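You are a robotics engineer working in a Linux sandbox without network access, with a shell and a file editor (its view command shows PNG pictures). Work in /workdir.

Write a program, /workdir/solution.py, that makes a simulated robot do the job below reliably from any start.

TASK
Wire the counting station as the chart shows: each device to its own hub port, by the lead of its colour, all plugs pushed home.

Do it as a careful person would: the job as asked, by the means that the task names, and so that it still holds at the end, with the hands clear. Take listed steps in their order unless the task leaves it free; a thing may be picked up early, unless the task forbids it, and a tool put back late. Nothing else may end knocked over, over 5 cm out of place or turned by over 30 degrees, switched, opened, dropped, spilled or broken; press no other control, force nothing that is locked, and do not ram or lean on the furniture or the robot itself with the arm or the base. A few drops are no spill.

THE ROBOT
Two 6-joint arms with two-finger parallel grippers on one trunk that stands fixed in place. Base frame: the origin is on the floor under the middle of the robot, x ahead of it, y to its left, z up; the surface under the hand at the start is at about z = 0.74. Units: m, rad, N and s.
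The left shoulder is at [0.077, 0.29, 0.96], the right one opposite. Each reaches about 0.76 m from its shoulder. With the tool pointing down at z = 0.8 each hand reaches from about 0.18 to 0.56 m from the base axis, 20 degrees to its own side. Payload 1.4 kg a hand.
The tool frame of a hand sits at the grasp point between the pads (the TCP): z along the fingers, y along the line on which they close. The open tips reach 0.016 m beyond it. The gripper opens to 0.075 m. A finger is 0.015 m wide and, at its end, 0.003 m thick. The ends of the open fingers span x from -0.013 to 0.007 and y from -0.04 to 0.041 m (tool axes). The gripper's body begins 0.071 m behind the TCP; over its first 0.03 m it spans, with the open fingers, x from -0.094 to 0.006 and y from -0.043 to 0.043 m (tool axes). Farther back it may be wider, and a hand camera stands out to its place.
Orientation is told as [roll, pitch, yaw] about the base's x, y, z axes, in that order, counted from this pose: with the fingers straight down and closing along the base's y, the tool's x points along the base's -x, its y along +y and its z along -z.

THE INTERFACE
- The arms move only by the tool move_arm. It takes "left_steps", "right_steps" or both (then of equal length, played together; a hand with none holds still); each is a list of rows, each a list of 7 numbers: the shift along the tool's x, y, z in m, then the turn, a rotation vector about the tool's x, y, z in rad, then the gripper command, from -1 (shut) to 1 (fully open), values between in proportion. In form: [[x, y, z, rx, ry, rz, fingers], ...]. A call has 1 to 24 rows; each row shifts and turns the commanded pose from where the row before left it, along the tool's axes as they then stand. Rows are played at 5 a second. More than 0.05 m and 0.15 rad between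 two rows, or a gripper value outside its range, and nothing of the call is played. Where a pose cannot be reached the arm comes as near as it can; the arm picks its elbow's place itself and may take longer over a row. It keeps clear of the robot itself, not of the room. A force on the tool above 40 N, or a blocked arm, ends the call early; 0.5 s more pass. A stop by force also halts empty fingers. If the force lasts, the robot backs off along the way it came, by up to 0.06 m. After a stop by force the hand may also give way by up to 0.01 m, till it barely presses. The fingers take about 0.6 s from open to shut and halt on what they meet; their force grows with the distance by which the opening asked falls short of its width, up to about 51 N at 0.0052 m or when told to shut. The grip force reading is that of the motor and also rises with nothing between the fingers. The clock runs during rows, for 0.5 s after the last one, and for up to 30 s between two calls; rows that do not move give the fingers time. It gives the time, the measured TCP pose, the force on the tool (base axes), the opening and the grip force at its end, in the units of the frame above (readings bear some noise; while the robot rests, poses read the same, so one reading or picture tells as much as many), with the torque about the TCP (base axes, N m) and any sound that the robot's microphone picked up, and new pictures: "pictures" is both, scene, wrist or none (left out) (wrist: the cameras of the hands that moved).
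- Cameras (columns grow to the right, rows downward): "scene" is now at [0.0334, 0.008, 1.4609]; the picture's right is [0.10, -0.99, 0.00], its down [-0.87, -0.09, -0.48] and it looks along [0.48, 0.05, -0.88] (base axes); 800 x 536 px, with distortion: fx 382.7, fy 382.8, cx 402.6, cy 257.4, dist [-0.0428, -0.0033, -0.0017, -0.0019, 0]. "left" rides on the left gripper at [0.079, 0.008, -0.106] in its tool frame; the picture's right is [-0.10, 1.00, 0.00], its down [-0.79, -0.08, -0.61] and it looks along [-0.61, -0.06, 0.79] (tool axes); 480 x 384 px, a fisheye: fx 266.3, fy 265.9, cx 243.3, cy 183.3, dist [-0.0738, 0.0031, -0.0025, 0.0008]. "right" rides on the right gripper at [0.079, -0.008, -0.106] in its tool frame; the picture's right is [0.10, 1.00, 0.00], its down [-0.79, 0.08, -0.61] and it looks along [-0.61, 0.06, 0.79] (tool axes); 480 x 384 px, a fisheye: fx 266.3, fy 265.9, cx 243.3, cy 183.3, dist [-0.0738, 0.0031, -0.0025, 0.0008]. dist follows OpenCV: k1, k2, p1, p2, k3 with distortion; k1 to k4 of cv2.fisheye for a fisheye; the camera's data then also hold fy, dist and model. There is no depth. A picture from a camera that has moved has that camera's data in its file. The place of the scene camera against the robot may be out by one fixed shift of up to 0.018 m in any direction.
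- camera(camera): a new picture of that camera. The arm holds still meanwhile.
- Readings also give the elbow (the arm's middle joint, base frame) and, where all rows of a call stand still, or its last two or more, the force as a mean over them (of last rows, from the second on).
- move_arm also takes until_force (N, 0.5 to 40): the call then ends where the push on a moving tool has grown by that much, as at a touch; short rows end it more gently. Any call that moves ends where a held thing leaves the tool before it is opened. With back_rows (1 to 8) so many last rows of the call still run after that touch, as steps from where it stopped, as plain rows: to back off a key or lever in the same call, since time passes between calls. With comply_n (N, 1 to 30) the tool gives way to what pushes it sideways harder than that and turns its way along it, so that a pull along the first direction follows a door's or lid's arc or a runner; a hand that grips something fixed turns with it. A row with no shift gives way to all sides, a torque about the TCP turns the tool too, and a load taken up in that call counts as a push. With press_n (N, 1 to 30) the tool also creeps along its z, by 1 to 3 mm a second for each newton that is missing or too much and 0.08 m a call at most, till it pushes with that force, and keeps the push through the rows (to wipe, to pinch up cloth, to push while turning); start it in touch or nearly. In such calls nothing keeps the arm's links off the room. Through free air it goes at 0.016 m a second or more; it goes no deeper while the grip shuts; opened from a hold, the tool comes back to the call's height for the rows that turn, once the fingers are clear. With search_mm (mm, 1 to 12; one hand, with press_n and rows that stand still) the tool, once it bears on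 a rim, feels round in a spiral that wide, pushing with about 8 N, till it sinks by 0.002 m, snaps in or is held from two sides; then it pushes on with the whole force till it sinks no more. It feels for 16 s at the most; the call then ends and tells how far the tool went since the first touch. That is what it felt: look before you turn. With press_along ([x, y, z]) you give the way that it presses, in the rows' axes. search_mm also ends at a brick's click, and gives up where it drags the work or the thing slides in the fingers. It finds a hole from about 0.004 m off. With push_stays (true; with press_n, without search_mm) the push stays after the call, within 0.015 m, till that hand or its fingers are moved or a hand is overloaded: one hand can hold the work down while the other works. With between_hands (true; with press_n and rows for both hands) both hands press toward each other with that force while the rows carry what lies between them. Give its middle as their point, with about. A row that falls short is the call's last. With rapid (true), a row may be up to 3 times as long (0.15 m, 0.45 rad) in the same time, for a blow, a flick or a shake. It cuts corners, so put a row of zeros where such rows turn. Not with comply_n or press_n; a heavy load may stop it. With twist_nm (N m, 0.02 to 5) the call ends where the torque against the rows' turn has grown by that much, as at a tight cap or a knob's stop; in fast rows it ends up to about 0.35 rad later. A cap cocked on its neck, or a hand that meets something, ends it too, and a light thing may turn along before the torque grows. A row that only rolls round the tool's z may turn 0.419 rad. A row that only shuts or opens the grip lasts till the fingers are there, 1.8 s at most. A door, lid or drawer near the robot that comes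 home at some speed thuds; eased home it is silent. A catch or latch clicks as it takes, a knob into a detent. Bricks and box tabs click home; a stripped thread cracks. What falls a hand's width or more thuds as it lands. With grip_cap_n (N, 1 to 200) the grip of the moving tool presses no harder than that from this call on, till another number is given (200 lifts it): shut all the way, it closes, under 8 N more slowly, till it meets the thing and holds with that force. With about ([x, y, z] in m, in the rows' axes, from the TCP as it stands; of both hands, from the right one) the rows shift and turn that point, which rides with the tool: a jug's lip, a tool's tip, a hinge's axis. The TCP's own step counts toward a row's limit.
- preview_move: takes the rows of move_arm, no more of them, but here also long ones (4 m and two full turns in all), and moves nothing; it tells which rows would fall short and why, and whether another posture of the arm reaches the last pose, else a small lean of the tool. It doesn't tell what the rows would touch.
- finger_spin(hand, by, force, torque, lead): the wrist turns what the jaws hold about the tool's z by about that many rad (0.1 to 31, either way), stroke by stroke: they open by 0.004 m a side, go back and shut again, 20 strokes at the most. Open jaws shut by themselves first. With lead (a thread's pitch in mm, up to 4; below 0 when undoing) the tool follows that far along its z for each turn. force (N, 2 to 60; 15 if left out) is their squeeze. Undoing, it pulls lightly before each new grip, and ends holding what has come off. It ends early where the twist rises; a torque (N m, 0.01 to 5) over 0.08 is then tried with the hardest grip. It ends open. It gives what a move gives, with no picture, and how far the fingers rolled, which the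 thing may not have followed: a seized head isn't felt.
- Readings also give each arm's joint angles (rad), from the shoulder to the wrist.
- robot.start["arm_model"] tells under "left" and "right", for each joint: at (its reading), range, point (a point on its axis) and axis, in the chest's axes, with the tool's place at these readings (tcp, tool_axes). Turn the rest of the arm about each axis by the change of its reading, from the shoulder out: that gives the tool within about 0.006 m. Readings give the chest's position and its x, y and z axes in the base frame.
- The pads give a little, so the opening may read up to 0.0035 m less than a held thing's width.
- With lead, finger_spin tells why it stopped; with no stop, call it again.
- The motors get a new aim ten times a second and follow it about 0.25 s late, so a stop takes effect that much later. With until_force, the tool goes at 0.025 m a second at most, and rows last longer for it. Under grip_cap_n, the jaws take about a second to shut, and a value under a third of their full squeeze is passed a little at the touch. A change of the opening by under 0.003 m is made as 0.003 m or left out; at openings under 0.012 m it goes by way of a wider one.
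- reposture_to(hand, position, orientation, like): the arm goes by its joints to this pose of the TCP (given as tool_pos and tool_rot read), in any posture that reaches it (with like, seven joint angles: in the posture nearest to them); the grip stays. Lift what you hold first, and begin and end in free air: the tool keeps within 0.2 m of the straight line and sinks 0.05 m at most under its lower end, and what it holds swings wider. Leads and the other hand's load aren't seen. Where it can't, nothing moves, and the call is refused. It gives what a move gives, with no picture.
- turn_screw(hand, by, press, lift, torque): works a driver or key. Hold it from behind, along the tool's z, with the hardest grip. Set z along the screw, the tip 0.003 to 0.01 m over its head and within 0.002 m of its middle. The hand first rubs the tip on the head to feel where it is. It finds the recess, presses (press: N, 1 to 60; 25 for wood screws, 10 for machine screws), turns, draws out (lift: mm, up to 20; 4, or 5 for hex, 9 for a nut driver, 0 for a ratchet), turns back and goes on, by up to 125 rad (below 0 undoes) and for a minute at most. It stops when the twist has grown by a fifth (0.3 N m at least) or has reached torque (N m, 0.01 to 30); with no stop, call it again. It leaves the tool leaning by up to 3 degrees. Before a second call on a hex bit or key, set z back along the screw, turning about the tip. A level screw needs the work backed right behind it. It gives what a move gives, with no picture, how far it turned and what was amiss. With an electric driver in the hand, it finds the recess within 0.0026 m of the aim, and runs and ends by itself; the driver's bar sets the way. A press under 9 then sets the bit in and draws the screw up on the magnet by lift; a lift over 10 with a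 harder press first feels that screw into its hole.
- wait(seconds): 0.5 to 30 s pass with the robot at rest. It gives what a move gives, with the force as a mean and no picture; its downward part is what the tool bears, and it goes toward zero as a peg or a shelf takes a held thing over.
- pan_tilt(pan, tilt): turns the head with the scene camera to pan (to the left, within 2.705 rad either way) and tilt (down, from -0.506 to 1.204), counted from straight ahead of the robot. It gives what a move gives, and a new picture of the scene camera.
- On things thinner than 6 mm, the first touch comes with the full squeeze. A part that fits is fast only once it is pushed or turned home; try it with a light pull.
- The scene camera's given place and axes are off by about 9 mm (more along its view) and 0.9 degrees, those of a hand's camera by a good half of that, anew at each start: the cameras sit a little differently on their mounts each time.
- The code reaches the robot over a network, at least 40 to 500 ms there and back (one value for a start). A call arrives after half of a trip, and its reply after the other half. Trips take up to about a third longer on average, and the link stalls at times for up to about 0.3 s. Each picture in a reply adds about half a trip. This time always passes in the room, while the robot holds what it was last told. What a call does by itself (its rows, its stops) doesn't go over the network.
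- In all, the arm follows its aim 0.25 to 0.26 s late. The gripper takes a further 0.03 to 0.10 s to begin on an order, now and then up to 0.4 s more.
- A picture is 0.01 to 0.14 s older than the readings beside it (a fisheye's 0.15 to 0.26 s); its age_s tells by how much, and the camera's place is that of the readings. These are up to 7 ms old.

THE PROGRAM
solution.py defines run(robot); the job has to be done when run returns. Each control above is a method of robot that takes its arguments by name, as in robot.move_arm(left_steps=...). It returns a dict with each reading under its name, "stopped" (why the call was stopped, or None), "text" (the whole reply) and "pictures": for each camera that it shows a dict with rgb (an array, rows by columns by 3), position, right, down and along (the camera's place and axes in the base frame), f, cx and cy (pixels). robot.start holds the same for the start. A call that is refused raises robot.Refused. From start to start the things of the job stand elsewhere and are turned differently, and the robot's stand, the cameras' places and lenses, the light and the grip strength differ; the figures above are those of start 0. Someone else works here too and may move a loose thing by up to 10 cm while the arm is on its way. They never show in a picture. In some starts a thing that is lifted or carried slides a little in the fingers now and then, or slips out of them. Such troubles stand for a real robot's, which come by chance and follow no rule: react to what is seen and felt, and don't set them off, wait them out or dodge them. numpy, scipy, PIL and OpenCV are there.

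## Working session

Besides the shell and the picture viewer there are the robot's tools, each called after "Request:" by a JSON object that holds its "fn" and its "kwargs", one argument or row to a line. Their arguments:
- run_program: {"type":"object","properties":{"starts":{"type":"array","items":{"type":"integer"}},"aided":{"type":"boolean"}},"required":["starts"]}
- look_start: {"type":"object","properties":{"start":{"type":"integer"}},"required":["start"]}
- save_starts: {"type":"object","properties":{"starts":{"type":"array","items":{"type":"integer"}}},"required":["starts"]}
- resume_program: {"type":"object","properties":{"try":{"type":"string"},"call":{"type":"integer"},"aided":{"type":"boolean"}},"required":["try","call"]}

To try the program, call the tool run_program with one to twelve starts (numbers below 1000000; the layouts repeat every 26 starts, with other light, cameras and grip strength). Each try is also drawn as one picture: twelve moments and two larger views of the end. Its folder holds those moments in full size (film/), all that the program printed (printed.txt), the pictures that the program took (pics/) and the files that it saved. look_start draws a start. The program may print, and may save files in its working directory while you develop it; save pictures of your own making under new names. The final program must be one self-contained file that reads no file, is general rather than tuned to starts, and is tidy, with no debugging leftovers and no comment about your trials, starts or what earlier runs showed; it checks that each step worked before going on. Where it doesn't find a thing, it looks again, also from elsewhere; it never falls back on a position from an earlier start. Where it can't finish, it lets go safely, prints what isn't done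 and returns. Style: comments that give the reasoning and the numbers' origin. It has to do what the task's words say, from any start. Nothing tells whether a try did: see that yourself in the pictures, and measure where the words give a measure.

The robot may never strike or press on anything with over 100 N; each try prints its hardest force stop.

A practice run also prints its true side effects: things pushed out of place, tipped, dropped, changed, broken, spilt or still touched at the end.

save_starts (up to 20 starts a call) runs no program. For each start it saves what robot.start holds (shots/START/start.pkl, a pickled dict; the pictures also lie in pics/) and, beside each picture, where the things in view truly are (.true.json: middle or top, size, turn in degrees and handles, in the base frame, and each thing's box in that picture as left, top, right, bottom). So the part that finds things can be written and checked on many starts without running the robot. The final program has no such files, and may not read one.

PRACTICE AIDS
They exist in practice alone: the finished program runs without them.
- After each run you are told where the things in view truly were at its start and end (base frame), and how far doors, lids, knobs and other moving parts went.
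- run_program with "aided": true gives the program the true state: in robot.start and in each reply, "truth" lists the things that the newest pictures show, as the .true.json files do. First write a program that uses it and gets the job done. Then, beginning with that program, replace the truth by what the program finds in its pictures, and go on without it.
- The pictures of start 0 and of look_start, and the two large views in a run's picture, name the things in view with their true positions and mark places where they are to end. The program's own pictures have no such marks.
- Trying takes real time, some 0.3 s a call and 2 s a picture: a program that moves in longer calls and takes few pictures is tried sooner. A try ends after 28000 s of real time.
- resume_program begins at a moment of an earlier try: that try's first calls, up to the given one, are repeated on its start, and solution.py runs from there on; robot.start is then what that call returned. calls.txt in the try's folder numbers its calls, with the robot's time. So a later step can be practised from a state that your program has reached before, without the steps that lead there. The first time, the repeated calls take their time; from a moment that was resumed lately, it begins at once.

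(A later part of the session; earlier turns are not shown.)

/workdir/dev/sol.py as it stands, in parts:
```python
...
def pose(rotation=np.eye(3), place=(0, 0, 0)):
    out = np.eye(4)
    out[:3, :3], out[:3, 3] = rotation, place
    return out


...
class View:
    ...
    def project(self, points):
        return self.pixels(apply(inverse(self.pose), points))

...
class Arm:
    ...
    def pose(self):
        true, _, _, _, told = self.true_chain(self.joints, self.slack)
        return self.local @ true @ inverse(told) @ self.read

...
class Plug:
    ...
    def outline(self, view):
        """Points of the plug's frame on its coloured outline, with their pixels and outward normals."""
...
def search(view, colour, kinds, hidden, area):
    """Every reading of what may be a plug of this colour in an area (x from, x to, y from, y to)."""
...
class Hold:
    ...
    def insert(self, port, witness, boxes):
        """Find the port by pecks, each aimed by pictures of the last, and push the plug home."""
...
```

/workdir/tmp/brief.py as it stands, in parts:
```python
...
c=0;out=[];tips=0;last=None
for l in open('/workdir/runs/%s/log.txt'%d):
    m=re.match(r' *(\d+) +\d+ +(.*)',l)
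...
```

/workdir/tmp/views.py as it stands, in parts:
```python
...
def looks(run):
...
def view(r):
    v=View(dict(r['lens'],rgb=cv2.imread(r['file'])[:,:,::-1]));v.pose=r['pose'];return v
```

View /workdir/tmp/b.png

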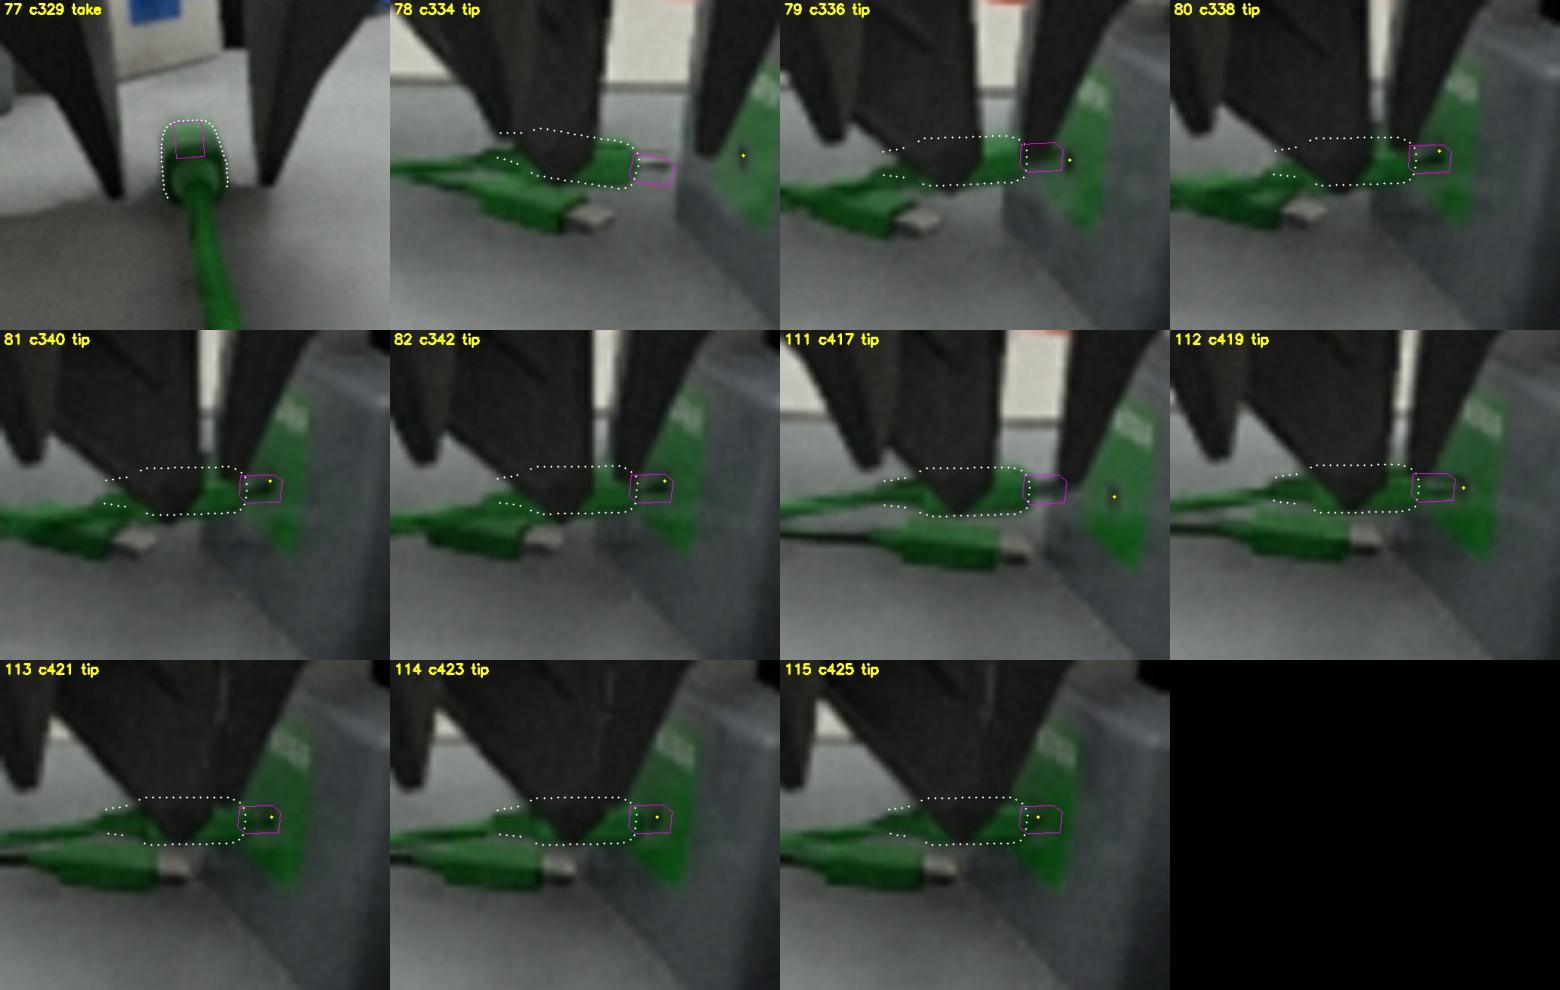

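```bash
cd /workdir; cat > tmp/t7.py <<'EOF'
import re,glob,sys,numpy as np
for f in sorted(sum([glob.glob('runs/%s_*/log.txt'%r) for r in sys.argv[1:]],[])):
    print(f);cur=None;out=[]
    for l in open(f):
        m=re.search(r'took (\w+) pitch (\S+) (\w+) (\w+).*held \[(.*?)\] \[(.*?)\] end in plug \[(.*?)\]',l)
        if m and m[4]!='pair':
            e=np.array(m[7].split(),float);cur=dict(call=l.split()[0],kind=m[4],col=m[3],e=e[::2],p=float(m[6].split()[1]),t=[],push=[],snap=0);out.append(cur)
        m=re.search(r'tip (\w+) \[(.*?)\] rpy \[(.*?)\] m(\S+) end \[(.*?)\] p(\S+) ',l)
        if m and cur: cur['t'].append((np.array(m[2].split(),float),float(m[4]),np.array(m[5].split(),float),float(m[6])))
        m=re.search(r'push \w+ (\d+)',l)
        if m and cur: cur['push'].append(int(m[1]))
        if 'snap' in l and cur: cur['snap']=1
    for c in out:
        if not c['t']: continue
        t=c['t'];d=lambda k:'(%4.1f %4.1f %5.1f m%.2f)'%(*(t[k][2]-c['e']),t[k][3]-c['p'],t[k][1])
        print('  ',c['call'],'%-6s %-6s'%(c['col'],c['kind']),'n%2d'%len(t),d(0),d(min(1,len(t)-1)),d(min(2,len(t)-1)),d(-1),'snap' if c['snap'] else '----',c['push'][-6:])
EOF
python3 tmp/t7.py 034 035
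```

```text
runs/034_start26/log.txt
   75 red    flat   n 4 ( 0.1  0.3   0.5 m0.58) (-0.8  0.5   1.3 m0.60) (-1.4  0.4   0.8 m0.64) (-0.9  0.1  -0.8 m0.75) snap []
   102 red    square n 5 (-0.8  0.2  -0.8 m0.65) (-1.8  0.5  -2.5 m0.75) (-2.5  0.5  -3.0 m0.77) (-2.6  0.4  -2.5 m0.85) snap []
   132 blue   flat   n 6 (-0.5 -0.5   0.5 m0.89) (-0.5 -0.2  -1.0 m0.76) (-1.1 -0.1  -0.2 m0.91) (-0.4 -0.2  -1.0 m0.92) snap []
   163 blue   jack   n 5 (-4.5  0.1   0.4 m0.84) (-4.6  0.3   0.1 m0.91) (-4.0  0.4  -0.7 m0.90) (-5.3  0.9  -0.3 m0.88) snap []
   235 yellow slim   n 4 (-0.8  0.6  -0.1 m0.85) (-1.2  0.7  -0.4 m0.75) (-2.1  0.8  -0.5 m0.76) (-3.1  0.8  -0.1 m0.78) snap []
   262 yellow flat   n 4 ( 0.2  0.0   0.1 m0.79) (-0.9  0.1   0.0 m0.72) (-1.0  0.2  -0.6 m0.73) (-1.7  0.1  -0.1 m0.69) snap []
   352 green  barrel n 4 (-2.1 -1.1  -4.4 m0.82) (-2.0 -0.8  -2.8 m0.81) (-1.4 -0.7  -3.8 m0.78) (-1.1 -0.7  -3.9 m0.57) snap []
   379 green  flat   n 4 ( 1.9 -0.4   1.9 m0.65) ( 3.2 -0.5   1.7 m0.82) ( 3.1 -0.5   0.2 m0.66) ( 3.2  0.0  -1.5 m0.72) snap []
runs/034_start29/log.txt
   76 red    flat   n 4 (-0.1 -0.3  -0.8 m0.73) (-0.5 -0.2  -2.0 m0.63) (-0.7 -0.7  -1.8 m0.90) (-0.7 -0.5  -1.5 m0.81) snap []
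   104 red    square n 6 (-1.5  0.1  -1.4 m0.93) (-2.0  0.4  -2.2 m0.82) (-3.0  0.8  -2.9 m0.72) (-2.6  0.9  -4.4 m0.80) snap []
   136 blue   flat   n 4 (-2.0  0.2   0.8 m0.92) (-2.4  0.3   1.2 m0.90) (-3.0  0.7   1.0 m0.80) (-2.6  0.8   0.4 m0.72) snap []
   163 blue   jack   n 5 (-1.9  0.3  -1.0 m0.82) (-2.8  0.3  -0.8 m0.85) (-2.5  0.6  -0.8 m0.79) (-2.2  0.7  -1.8 m0.70) snap []
   234 yellow slim   n 4 (-3.4  1.5   0.2 m0.84) (-3.7  1.2  -0.5 m0.80) (-4.7  1.3  -0.7 m0.77) (-5.2  1.5  -0.2 m0.79) snap []
   260 yellow flat   n 4 (-0.9  0.1   0.4 m0.91) (-2.3  0.6   0.5 m0.83) (-2.7  0.4   0.3 m0.77) (-2.7  0.2   1.3 m0.83) snap []
   308 green  barrel n 8 (-0.1  0.0  -1.5 m0.71) ( 0.2  0.9  -1.0 m0.77) ( 0.2  0.5  -0.8 m0.69) ( 0.9  0.3  -3.1 m0.66) snap []
   356 green  flat   n 5 ( 1.0 -1.0   0.1 m0.79) ( 0.3 -0.9  -0.3 m0.85) ( 0.3 -0.8  -0.8 m0.67) ( 0.5 -0.3  -2.1 m0.87) snap []
runs/034_start31/log.txt
   75 red    flat   n 4 (-0.3  0.0   0.3 m0.55) (-1.8 -0.2  -0.1 m0.69) (-2.9 -0.4   0.0 m0.75) (-3.2 -0.5  -0.8 m0.80) snap []
   102 red    square n 6 ( 0.6 -0.4  -3.1 m0.86) ( 0.6  0.1  -4.7 m0.78) ( 0.3  0.0  -4.8 m0.76) (-0.2  0.1  -4.5 m0.76) snap []
   134 blue   flat   n 8 (-2.4  0.8   2.6 m0.91) (-3.8  0.9   3.4 m0.92) (-3.9  1.1   3.3 m0.85) (-3.4  1.1   2.0 m0.90) snap []
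   170 blue   jack   n 4 (-3.1  2.2   2.1 m0.87) (-2.5  2.1   2.0 m0.88) (-3.0  2.3   2.0 m0.89) (-2.5  2.3   0.5 m0.88) snap []
   244 yellow slim   n10 (-3.3  0.9  -2.5 m0.76) (-3.8  1.1  -3.1 m0.77) (-4.4  1.1  -2.5 m0.84) (-7.9  2.0  -8.9 m0.83) snap []
   284 yellow flat   n 4 (-2.1  0.2  -0.2 m0.85) (-3.1  0.4   0.5 m0.86) (-3.4  0.4  -0.7 m0.84) (-2.8  0.5   0.0 m0.91) snap []
   429 green  barrel n 4 (-0.4  1.3   1.4 m0.77) (-1.5  1.7   2.9 m0.80) (-1.9  1.9   2.3 m0.79) (-1.9  1.9   1.6 m0.64) snap []
runs/034_start32/log.txt
   72 red    flat   n 5 ( 0.1  0.1  -0.1 m0.59) ( 0.1  0.1  -0.1 m0.44) (-0.4  0.3   0.6 m0.57) (-1.8  0.4  -0.4 m0.54) snap []
   101 red    square n 5 ( 0.5 -0.1   0.3 m0.72) ( 0.1  0.7  -1.6 m0.70) (-0.2  0.6  -1.6 m0.59) (-2.0  0.5  -1.1 m0.69) snap []
   131 blue   flat   n 4 (-1.7 -0.4  -2.2 m0.91) (-1.5 -0.2  -0.9 m0.88) (-1.1  0.1  -1.9 m0.80) (-1.0  0.2  -2.0 m0.90) snap []
   158 blue   jack   n 5 (-2.4 -1.1  -0.1 m0.87) (-2.4 -0.9  -0.1 m0.71) (-2.1 -1.1  -0.1 m0.85) (-1.9 -0.8  -1.0 m0.88) snap []
   229 yellow slim   n 5 (-1.6  0.8  -1.4 m0.76) (-1.6  0.9  -1.3 m0.76) (-1.6  0.7  -2.0 m0.71) (-7.6  1.4   0.7 m0.71) snap []
   259 yellow flat   n 6 (-1.8  0.4   1.5 m0.76) (-2.0  0.6   0.8 m0.71) (-3.3  0.4   0.6 m0.90) (-4.6  0.7   0.9 m0.75) snap []
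   331 green  barrel n 4 (-1.2  0.4   1.5 m0.59) (-2.9  2.8   9.6 m0.80) (-2.6  2.3  10.4 m0.74) (-2.6  2.4  10.2 m0.67) snap []
   357 green  flat   n 4 ( 2.4 -1.6  -2.5 m0.86) ( 2.0 -1.3  -1.6 m0.85) ( 2.3 -1.3  -2.4 m0.84) ( 1.4 -1.5  -0.3 m0.86) snap []
runs/035_start34/log.txt
   116 red    flat   n 5 (-0.1  0.0  -0.1 m0.48) (-1.0  0.2  -0.7 m0.66) (-1.0  0.2  -0.7 m0.43) (-1.0  0.3  -2.8 m0.62) snap [12, 19]
   145 red    square n 8 (-1.7 -0.9   0.2 m0.71) (-2.6 -0.9  -1.3 m0.75) (-3.4 -0.9  -2.0 m0.76) (-3.4 -2.4   1.7 m0.79) snap [12, 19, 25, 30, 12]
   200 blue   flat   n 8 (-0.1  0.7   0.9 m0.91) (-0.7  1.0   1.4 m0.87) (-0.2  1.1   0.5 m0.85) (-0.4  1.2  -0.1 m0.89) snap [12, 12, 19]
   236 blue   jack   n 5 (-1.9 -0.5  -0.6 m0.85) (-1.8 -0.2  -0.4 m0.87) (-2.0 -0.2  -0.7 m0.88) (-0.8 -0.3  -1.4 m0.83) snap [12, 19, 25]
   312 yellow slim   n 4 (-2.1  0.9  -0.2 m0.77) (-2.7  0.9  -1.3 m0.73) (-3.2  0.9  -0.8 m0.79) (-3.9  1.0  -0.8 m0.76) snap [12, 19]
   339 yellow flat   n14 (-0.1  0.2   0.6 m0.80) (-1.3  0.0  -0.1 m0.81) (-1.9  0.2  -0.4 m0.84) (-1.6  0.1  -1.4 m0.67) snap [12, 12, 12, 12, 12, 19]
   408 green  barrel n 4 (-1.3  0.1  -1.3 m0.78) (-1.8  0.2  -0.8 m0.69) (-1.4  0.5  -1.2 m0.65) (-1.0  0.5  -1.6 m0.69) snap [12, 19]
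   435 green  flat   n15 ( 1.3 -0.4  -0.5 m0.90) ( 1.1 -0.4  -0.5 m0.82) ( 1.2 -0.2  -1.0 m0.85) ( 0.9  0.3  -3.4 m0.67) snap [12, 12, 12, 19]
runs/035_start35/log.txt
   71 red    flat   n13 (-0.7  0.0   1.1 m0.58) (-1.1 -0.1   1.0 m0.55) (-2.2 -0.2   0.3 m0.61) (-12.4  1.6   9.3 m0.00) ---- [25, 30, 12, 19, 25, 30]
   119 red    square n 6 (-0.3  0.3  -0.3 m0.73) (-0.4  0.4  -0.7 m0.69) (-1.6  0.6  -1.5 m0.77) (-2.0  0.4  -0.5 m0.85) snap [12, 19, 25, 30]
   151 blue   flat   n 4 (-2.3  0.0  -1.7 m0.89) (-2.7  0.3  -1.6 m0.77) (-2.6  0.4  -1.2 m0.66) (-2.6  0.4  -0.8 m0.70) snap [12, 19]
   177 blue   jack   n 5 (-5.0 -0.1   2.5 m0.80) (-4.8 -0.1   1.6 m0.84) (-3.7  0.0   0.6 m0.77) (-4.4  0.0   0.3 m0.72) snap [12, 19, 25]
   249 yellow slim   n 4 (-2.2  0.9  -0.3 m0.87) (-2.8  0.7  -0.8 m0.87) (-3.9  0.7  -0.2 m0.82) (-4.2  0.9  -0.6 m0.79) snap [12, 19]
   276 yellow flat   n 6 (-2.1  0.7   1.3 m0.87) (-2.5  0.9   0.2 m0.74) (-3.2  0.9   0.0 m0.88) (-3.8  0.7  -0.6 m0.89) snap [12, 12, 19]
   329 green  barrel n31 (-1.6 -1.8 -10.0 m0.75) (-1.6 -1.5  -8.9 m0.54) (-1.6 -1.5  -8.9 m0.38) (-0.9 -0.1  -4.9 m0.45) ---- [12, 19, 25, 12, 12, 12]
   412 green  barrel n 5 (-3.7 -0.4   0.5 m0.73) (-3.5 -0.4   0.1 m0.53) (-3.5 -0.4  -0.1 m0.47) (-3.6 -0.3  -0.5 m0.53) snap [12, 19, 25]
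   442 green  flat   n 4 ( 0.9 -1.1  -1.5 m0.82) ( 0.6 -0.7  -1.6 m0.79) ( 0.3 -0.8  -0.4 m0.67) ( 0.1 -0.7  -0.8 m0.70) snap [12, 19]
runs/035_start38/log.txt
   76 red    flat   n 4 (-2.1  0.5  -0.4 m0.72) (-2.9  0.7   0.2 m0.56) (-7.9  1.4   2.9 m0.78) (-8.3  1.2   1.7 m0.83) snap [12, 19]
   102 red    square n 6 (-0.2 -1.0  -0.8 m0.81) (-0.5 -0.4  -2.1 m0.71) (-0.5 -0.4  -2.1 m0.42) (-1.2 -0.4  -2.4 m0.54) snap [12, 19, 25, 30]
   134 blue   flat   n 4 (-2.9 -0.1  -0.8 m0.86) (-3.8  0.2  -0.7 m0.84) (-3.4  0.1  -0.1 m0.93) (-3.0  0.3  -0.7 m0.86) snap [12, 19]
   161 blue   jack   n 4 (-5.0  1.5   8.1 m0.85) (-5.9  2.0   8.6 m0.78) (-6.0  1.9   9.4 m0.85) (-5.3  1.9   8.7 m0.87) snap [12, 19]
   230 yellow slim   n 4 (-4.3  0.9  -0.6 m0.87) (-5.1  1.0  -0.8 m0.88) (-5.8  1.3  -1.4 m0.86) (-6.2  1.4  -1.1 m0.88) snap [12, 19]
   257 yellow flat   n 4 (-4.8  0.5   0.3 m0.85) (-5.7  0.5  -0.3 m0.77) (-6.5  0.8  -0.8 m0.93) (-6.9  0.8  -0.5 m0.92) snap [12, 19]
   326 green  barrel n 4 (-2.6  0.7  -1.9 m0.76) (-4.0  0.7  -0.2 m0.81) (-3.9  0.6  -1.0 m0.78) (-3.6  0.6  -0.7 m0.74) snap [12, 19]
   357 green  flat   n11 (-0.9  0.6   2.6 m0.88) (-1.8  0.8   2.7 m0.76) (-2.6  1.2   3.5 m0.92) (-4.8  1.5   5.4 m0.76) ---- [12, 12, 12, 19, 25, 30]
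   399 green  flat   n 4 ( 0.5 -0.2   0.8 m0.83) ( 0.1 -0.1   0.5 m0.84) (-0.3  0.1  -0.3 m0.81) (-0.7  0.2  -0.1 m0.69) snap [12, 19]
runs/035_start57/log.txt
   78 red    flat   n 4 (-0.4  0.4   0.1 m0.57) (-0.4  0.5  -0.1 m0.50) (-1.5  0.6  -1.0 m0.66) (-2.1  0.7  -1.2 m0.69) snap [12, 19]
   105 red    square n 6 (-0.9 -0.3  -0.7 m0.80) (-1.5  0.1  -3.3 m0.84) (-0.4  0.0  -3.4 m0.74) (-2.0  0.2  -3.4 m0.65) snap [12, 19, 25, 30]
   137 blue   flat   n 7 (-1.4 -0.3   0.2 m0.91) (-2.3  0.0   1.7 m0.87) (-2.1 -0.2   0.8 m0.82) (-1.6 -0.3   0.6 m0.81) snap [12, 12, 19]
   170 blue   jack   n 5 (-4.0  1.7   0.6 m0.88) (-3.9  1.9   0.6 m0.69) (-2.9  1.8   0.4 m0.81) (-3.9  1.7   0.9 m0.86) snap [12, 19, 25]
   241 yellow slim   n 5 (-3.1  0.3  -1.3 m0.79) (-2.7  0.2  -1.9 m0.76) (-3.2  0.1  -2.4 m0.74) (-4.7  0.4  -2.1 m0.70) snap [12, 19, 25]
   270 yellow flat   n10 (-1.5 -0.1  -0.1 m0.92) (-3.0  0.2  -0.5 m0.79) (-3.4  0.4  -0.6 m0.88) (-3.8  0.3  -1.0 m0.81) snap [12, 12, 19, 25, 12, 19]
   483 green  barrel n 5 (-0.2  0.3   1.9 m0.71) (-0.8  0.1   1.7 m0.67) (-0.8  0.1   1.5 m0.63) (-0.7  0.0   1.5 m0.58) snap [12, 19, 25]
```

```bash
cd /workdir; grep -n "" runs/035_start35/log.txt | cut -c1-170 | sed -n 20,58p; echo; awk '$1>=357 && $1<=420' runs/035_start38/log.txt | cut -c1-170; echo;  awk '$1>=145 && $1<=190' runs/035_start34/log.txt | cut -c1-170
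```

```text
20:  47   105   took left pitch -0.6 red pair( -94,  89,-119) s0 f0.00 m0.92 w 31.1 held [-10.6   0.   23.2] [-180.   -34.2 -180. ] end in plug [-16.9  -0.   -2.8]
21:  47   105   carry left pair [ -56.9 -100.    29. ] [  0.  -34.4  -0. ] (0.1,)
22:  54   118   part red flat( -55, -94,  -5) s0 f0.00 m0.81 red square( -54,-112,   3) s0 f0.00 m0.91 gap 2.0
23:  64   133 SURVEY home []
24:  64   133   sees radi red flat( -35, -89,  -7) s442 f0.76 m0.93 red square( -36,-124,   3) s438 f0.76 m0.96
25:  65   133 SURVEY home []
26:  65   133   sees radi blue flat( -35,  33,  -3) s508 f0.92 m0.90 blue jack( -35,  -5,   5) s301 f0.82 m0.96
27:  66   133 SURVEY home []
28:  66   133   sees radi red flat( -35, -89,  -7) s455 f0.78 m0.94 red square( -35,-124,   3) s434 f0.76 m0.96
29:  67   143   hover red flat( -36, -89,  -7) s0 f0.00 m0.96 tilt 0 off [-0.8 -0.1 -0.1] marks 304
30:  71   150   took right pitch -0.7 red flat( -36, -89,  -6) s0 f0.00 m0.96 w 15.9 held [-11.1   0.   25.5] [180.  -41.1 180. ] end in plug [-18.4   0.   -3.5]
31:  71   150   carry right flat [-52.1 -66.   45.9] [  0.  -41.1   0. ] (0.048, False)
32:  76   156     tip flat [-18.5  -1.6   0.2] rpy [-0.3 -0.9 -0.3] m0.58 end [-19.1  -3.5] p-40.0 F [-0.  0.  1.] marks 195
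33:  78   159     tip flat [-4.4  2.5 -0. ] rpy [ 0.1 -0.2  0.2] m0.55 end [-19.5  -3.6] p-40.1 F [-1. -0. -1.] marks 180
34:  80   163     tip flat [ 0.3 -2.5 -1.9] rpy [-0.1  1.4  0.3] m0.61 end [-20.6  -3.7] p-40.8 F [-8. -0.  2.] marks 174
35:  82   168     tip flat [ 1.2 -3.1  1.3] rpy [-0.4  0.7  0. ] m0.71 end [-21.4  -4. ] p-40.9 F [-7. -1. -1.] marks 178
36:  82   168     push flat 12
37:  84   172     tip flat [ 5.9 -3.   1.7] rpy [-0.4 -1.  -0.3] m0.80 end [-26.2  -3.8] p-39.5 F [-4. -0.  0.] marks 180
38:  84   172     push flat 19
39:  86   177     tip flat [ 5.8 -3.1  1.8] rpy [-0.2 -0.4 -0.2] m0.71 end [-26.2  -3.8] p-39.2 F [-3. -0.  1.] marks 176
40:  86   177     push flat 25
41:  89   184     tip flat [ 6.  -3.3  2.6] rpy [-0.1 -1.  -0.5] m0.79 end [-26.1  -3.8] p-38.4 F [-4. -1.  1.] marks 179
42:  89   184     push flat 30
43:  90   188    ! move_arm stopped in row 18 (right hand): the arm was blocked; the commanded pose is now the measured one None []
44:  92   188     tip flat [ -3.1 -11.7   5.6] rpy [-1.9  2.1 -0.5] m0.56 end [-27.3  -4.4] p-38.2 F [-1. -1. -0.] marks 187
45:  94   193     tip flat [11.   2.3  5.3] rpy [ -0.8 -17.4   0.9] m0.81 end [-32.9   0.8] p-22.6 F [-12.   0.   2.] marks 169
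46:  94   193     push flat 12
47:  96   197     tip flat [14.3  2.   0.5] rpy [-0.  3. -0.] m0.76 end [-34.7  -0.6] p-27.1 F [-6.  0. -0.] marks 166
48:  96   197     push flat 19
49:  98   202     tip flat [14.9  1.7  1.7] rpy [-0.3  0.8  0.2] m0.91 end [-35.4  -0.9] p-28.8 F [-5.  1.  1.] marks 173
50:  98   202     push flat 25
51:  99   206    ! move_arm stopped in row 16 (right hand): the arm was blocked; the commanded pose is now the measured one None []
52: 101   206     tip flat [14.3 -0.6  2.1] rpy [ 0.6  1.2 -0.5] m0.81 end [-30.8  -1.9] p-31.8 F [ 0.  2. -2.] marks 166
53: 101   206     push flat 30
54: 102   211    ! move_arm stopped in row 19 (right hand): the arm was blocked; the commanded pose is now the measured one None []
55: 104   211     tip flat [17.8 -0.6  2.3] rpy [ 0.6 -1.2  0.1] m0.00 end [-30.8  -1.9] p-31.8 F [ 1.  2. -6.] marks 162
56: 110   222   inspect 5 x -1.0 m0.86 marks 334
57: 113   226 SURVEY home [5]
58: 113   226   sees radi red square( -32,-123,  -8) s432 f0.77 m0.97

 357   735   took left pitch -0.7 green flat( -47, 365, -37) s0 f0.00 m0.56 w 15.8 held [-12.    0.   24.7] [180.  -42.2 180. ] end in plug [-18.4   0.   -5. ]
 357   735   carry left flat [-52.5  22.   44.2] [  0.  -42.2   0. ] (0.085, True)
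 362   745     tip flat [-16.6   0.2   3.9] rpy [ 0.1 -2.6 -0.2] m0.88 end [-19.3  -4.4] p-39.6 F [-1. -0.  0.] marks 137
 364   748     tip flat [-5.8 -3.7  1.2] rpy [-0.  -0.1 -0.2] m0.76 end [-20.2  -4.2] p-39.5 F [-0. -0.  0.] marks 119
 366   753     tip flat [ 1.2  2.7 -0.3] rpy [ 0.4 -0.7 -0.3] m0.92 end [-21.   -3.8] p-38.7 F [-8.  2.  2.] marks 115
 366   753     push flat 12
 368   756     tip flat [ 1.4  2.8 -0.4] rpy [ 0.  -0.2  0.2] m0.83 end [-21.4  -3.5] p-38.6 F [-3. -0.  0.] marks 110
 370   761     tip flat [1.3 2.4 0.5] rpy [ 0.5  0.7 -0.3] m0.69 end [-21.1  -3.6] p-39.5 F [-8.  1.  2.] marks 109
 370   761     push flat 12
 372   764     tip flat [ 1.8  2.5 -0.6] rpy [0.1 0.2 0.1] m0.79 end [-21.3  -3.5] p-39.7 F [-4.  0.  1.] marks 108
 374   769     tip flat [ 1.7 -0.8  2.3] rpy [ 0.2 -1.2 -0.2] m0.92 end [-21.4  -3.8] p-38.7 F [-8.  2.  1.] marks 112
 374   769     push flat 12
 376   772     tip flat [ 3.  -0.8  2.3] rpy [-0.  -1.3  0. ] m0.83 end [-22.5  -3.6] p-38.1 F [-3. -0.  0.] marks 113
 376   772     push flat 19
 378   777     tip flat [ 3.3 -0.8  2.2] rpy [ 0.1 -0.7  0. ] m0.81 end [-22.9  -3.5] p-38.2 F [-4.  1.  1.] marks 112
 378   777     push flat 25
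 380   784     tip flat [ 3.9 -0.5  3.1] rpy [-0.3 -1.3  0.2] m0.81 end [-23.6  -3.5] p-37.7 F [-3.  0.  1.] marks 111
 380   784     push flat 30
 383   792     tip flat [3.6 1.5 3.8] rpy [-0.2 -1.   0.4] m0.76 end [-23.2  -3.5] p-36.8 F [-4.  1.  2.] marks 111
 393   808 SURVEY home [0, 1, 2, 4, 5, 6, 7]
 393   808   sees radi green flat( -58,  21, -37) s446 f0.79 m0.85
 394   814   hover green flat( -56,  19, -35) s0 f0.00 m0.73 tilt -2 off [ 1.9 -1.3 -1.7] marks 247
 399   823   took left pitch -0.7 green flat( -57,  21, -36) s0 f0.00 m0.46 w 15.8 held [-9.1  0.  25.1] [180.  -43.4 180. ] end in plug [-16.5   0.   -3.1]
 399   823   carry left flat [-50.9  22.   46. ] [  0.  -43.4   0. ] (0.048, False)
 404   830     tip flat [-16.8   1.9   0.9] rpy [ 0.3 -0.5 -0.4] m0.83 end [-16.   -3.3] p-42.6 F [-0. -1.  0.] marks 144
 406   833     tip flat [-5.2 -1.6  0.4] rpy [-0.1  0.2 -0.2] m0.84 end [-16.4  -3.2] p-42.9 F [ 0.  0. -0.] marks 111
 408   838     tip flat [ 3.   1.1 -0.3] rpy [ 0.   0.8 -0.1] m0.81 end [-16.8  -3. ] p-43.7 F [-6. -0. -2.] marks 111
 408   838     push flat 12
 410   841     tip flat [ 5.3  0.7 -0.3] rpy [ 0.  -0.2 -0.2] m0.69 end [-17.2  -2.9] p-43.5 F [-5.  1.  2.] marks 103
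 410   841     push flat 19
 411   846    ! move_arm None snap []
 417   857   inspect 3 x -0.2 m0.92 marks 308
 418   860   inspect 0 x -1.1 m0.95 marks 189
 418   860   inspect 1 x -0.8 m0.96 marks 189
 419   862   inspect 2 x -0.4 m0.85 marks 288
 419   862   inspect 3 x -0.2 m0.88 marks 288

 145   301   took right pitch -0.7 red square( -28,-112,  -3) s0 f0.00 m0.92 w 13.9 held [-10.4   0.   25. ] [180.  -40.4 180. ] end in plug [-17.6   0.   -3.2]
 145   301   carry right square [ -55.1 -165.1   46.3] [  0.  -40.4   0. ] (0.048, False)
 150   308     tip square [-16.1   0.5   0.5] rpy [-0.2  0.  -0.2] m0.71 end [-19.3  -4.1] p-40.2 F [-1. -1. -0.] marks 221
 152   311     tip square [-3.   0.8 -0.4] rpy [ 0.   1.2 -0.1] m0.75 end [-20.2  -4.1] p-41.7 F [ 0.  0. -2.] marks 201
 154   316     tip square [ 4.  -0.5 -1.2] rpy [ 0.2  0.8 -0.1] m0.76 end [-21.   -4.1] p-42.4 F [-5. -0. -2.] marks 186
 154   316     push square 12
 156   319     tip square [ 7.4 -0.4 -1. ] rpy [ 0.1 -0.5 -0.1] m0.65 end [-21.4  -4.1] p-42.1 F [-2. -1. -2.] marks 194
 156   319     push square 19
 158   325     tip square [ 9.  -0.4 -0.8] rpy [ 0.2 -0.4  0.1] m0.63 end [-21.5  -4.1] p-41.8 F [-2.  1.  0.] marks 192
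 158   325     push square 25
 161   333     tip square [ 9.8 -0.3 -1. ] rpy [0.5 0.7 0.3] m0.69 end [-21.4  -4.2] p-42.5 F [-2. -0. -3.] marks 183
 161   333     push square 30
 162   338    ! move_arm stopped in row 18 (right hand): the arm was blocked; the commanded pose is now the measured one None []
 164   338     tip square [12.3 -0.1  0.2] rpy [ 0.3 -0.6  0.8] m0.71 end [-21.8  -4.3] p-41.7 F [ 3. -0. -4.] marks 186
 170   349   inspect 6 x -1.9 m0.90 marks 282
 171   351   inspect 6 x -1.8 m0.98 marks 330
 172   354   inspect 6 x -2.1 m0.94 marks 254
 175   358 SURVEY home [5]
 184   374     tip square [11.8 -0.4  0.6] rpy [ 0.2 -1.3  0.5] m0.79 end [-21.   -5.6] p-38.7 F [-1.  1.  0.] marks 181
 184   374     push square 12
 185   379    ! move_arm None snap []
```

```bash
cd /workdir; cat tmp/views.py tmp/haul.py; ls runs/035_start35 | head -8; ls runs/035_start35/pics | sed -n 1,12p; df -h /workdir | tail -1
```

```text
import sys,glob,json,pickle,cv2,numpy as np
sys.path.insert(0,'/workdir/dev')
from sol import *
def looks(run):
    d='/workdir/runs/'+run
    R=pickle.load(open(d+'/rec.pkl','rb'))
    P=[(f,json.load(open(f))) for f in sorted(glob.glob(d+'/pics/*.json'),key=lambda f:int(f.split('/')[-1].split('_')[0])) if 'scene' not in f and 'true' not in f]
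    k=len(P)-1
    for r in R[::-1]:
        j=k
        while j>=0 and not (r['side'] in P[j][0] and np.allclose(P[j][1]['position'],r['lens']['position'],atol=1e-6)): j-=1
        if j>=0: r['file']=P[j][0][:-5]+'.png';k=j-1
    return R
def view(r):
    v=View(dict(r['lens'],rgb=cv2.imread(r['file'])[:,:,::-1]));v.pose=r['pose'];return v
import sys;sys.path.insert(0,'/workdir/tmp');import os;os.chdir('/workdir/tmp')
from views import *
from harness import *
def load(run,call):
    d='/workdir/runs/'+run
    job,_=pickle.load(open(d+'/cp_%03d.pkl'%call,'rb'));job.__dict__.setdefault('home',set(job.plugged))
    v=View(job.view.lens);v.pose=job.view.pose;job.view=v
    return job
def draw(job,paths,pts=()):
    im=topview(job.view,'');im=cv2.resize(im,None,fx=2,fy=2,interpolation=cv2.INTER_CUBIC)
    f=lambda p:(int((0.58-p[1])/0.00075),int((0.14-p[0])/0.00075))
    for l in job.leads:
        for c in l.cells: cv2.circle(im,f(c),1,(0,0,0),-1)
    for path in paths:
        for c in path: cv2.circle(im,f(c),3,(255,0,255),-1)
    for c in pts: cv2.circle(im,f(c),6,(0,255,255),2)
    return im
if __name__=='__main__':
    T=[]
    for a in sys.argv[1:]:
        run,call,col,port=a.split(',');port=int(port)
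        job=load(run,int(call));lead=[l for l in job.leads if l.colour==col][0]
        P={**job.loose_plugs(lead,job.view),**job.plugged}
        paths=[job.cable_of(lead,P[p]) for p in lead.ports if P[p]];pts=[]
        try: g,c,m=job.haul(lead,port);pts=[c.middle,c.middle+m[:3,3]]
        except Trouble as e: print(e)
        T.append(draw(job,paths,pts))
    cv2.imwrite('/workdir/tmp/a.png',np.vstack(T))
calls.txt
cp_020.pkl
cp_021.pkl
cp_041.pkl
cp_042.pkl
cp_064.pkl
cp_065.pkl
cp_066.pkl
000_left.json
000_left.png
000_right.json
000_right.png
000_scene.json
000_scene.png
006_scene.json
006_scene.png
007_left.json
007_left.png
008_left.json
008_left.png
/dev/vda        252G  5.3G   76G   7% /
```

```bash
cd /workdir; cat > tmp/t8.py <<'EOF'
import sys,re;sys.path.insert(0,'/workdir/tmp')
from haul import *
def seqs(run):
    R=looks(run);took={}
    for l in open('/workdir/runs/%s/log.txt'%run):
        m=re.search(r'took (\w+) pitch (\S+) (\w+) (\w+).*held \[(.*?)\] \[(.*?)\] end in plug',l)
        if m and m[4]!='pair': took[int(l.split()[0])]=(m[3],m[4],pose(Rotation.from_euler('xyz',np.array(m[6].split(),float),degrees=True).as_matrix(),np.array(m[5].split(),float)/1000))
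    out={}
    for i,w in enumerate(R):
        if 'plug' in w:
            c=max(k for k in took if k<=w['call'])
            out.setdefault(c,(took[c],[]))[1].append((R[i-1],w))
    return out
def tile(view,plug,name,Z=4,W=96,H=80):
    u=view.project(plug.middle);x0,y0=int(u[0]-W/2),int(u[1]-H/2)
    im=cv2.getRectSubPix(view.lens['rgb'],(W,H),(float(x0+(W-1)/2),float(y0+(H-1)/2)))
    im=cv2.resize(im[:,:,::-1],None,fx=Z,fy=Z,interpolation=cv2.INTER_CUBIC)
    im=(255*(im/255.)**0.7).astype(np.uint8)
    for q in (plug.outline(view)[1]-[x0,y0]+0.5)*Z-0.5: cv2.circle(im,tuple(np.round(q).astype(int)),1,(255,255,255),-1)
    im=np.ascontiguousarray(im[::-1,::-1]);cv2.putText(im,name,(5,18),0,0.55,(0,255,255),2);return im
if __name__=='__main__':
    T=[]
    for a in sys.argv[1:]:
        run,c,k=a.split(',');(col,kind,held),S=seqs(run)[int(c)];o,w=S[int(k)]
        p=Plug(*w['plug'])
        T+=[tile(view(o),p,a),tile(view(w),p,'')]
    while len(T)%4: T.append(T[0]*0)
    cv2.imwrite('/workdir/tmp/b.png',np.vstack([np.hstack(T[i:i+4]) for i in range(0,len(T),4)]))
EOF
python3 tmp/t8.py 035_start35,329,0 035_start35,329,2 035_start35,71,0 035_start35,71,4 034_start32,331,0 034_start32,331,1 035_start38,161,0 035_start34,312,2
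```

```text
(no output)
```

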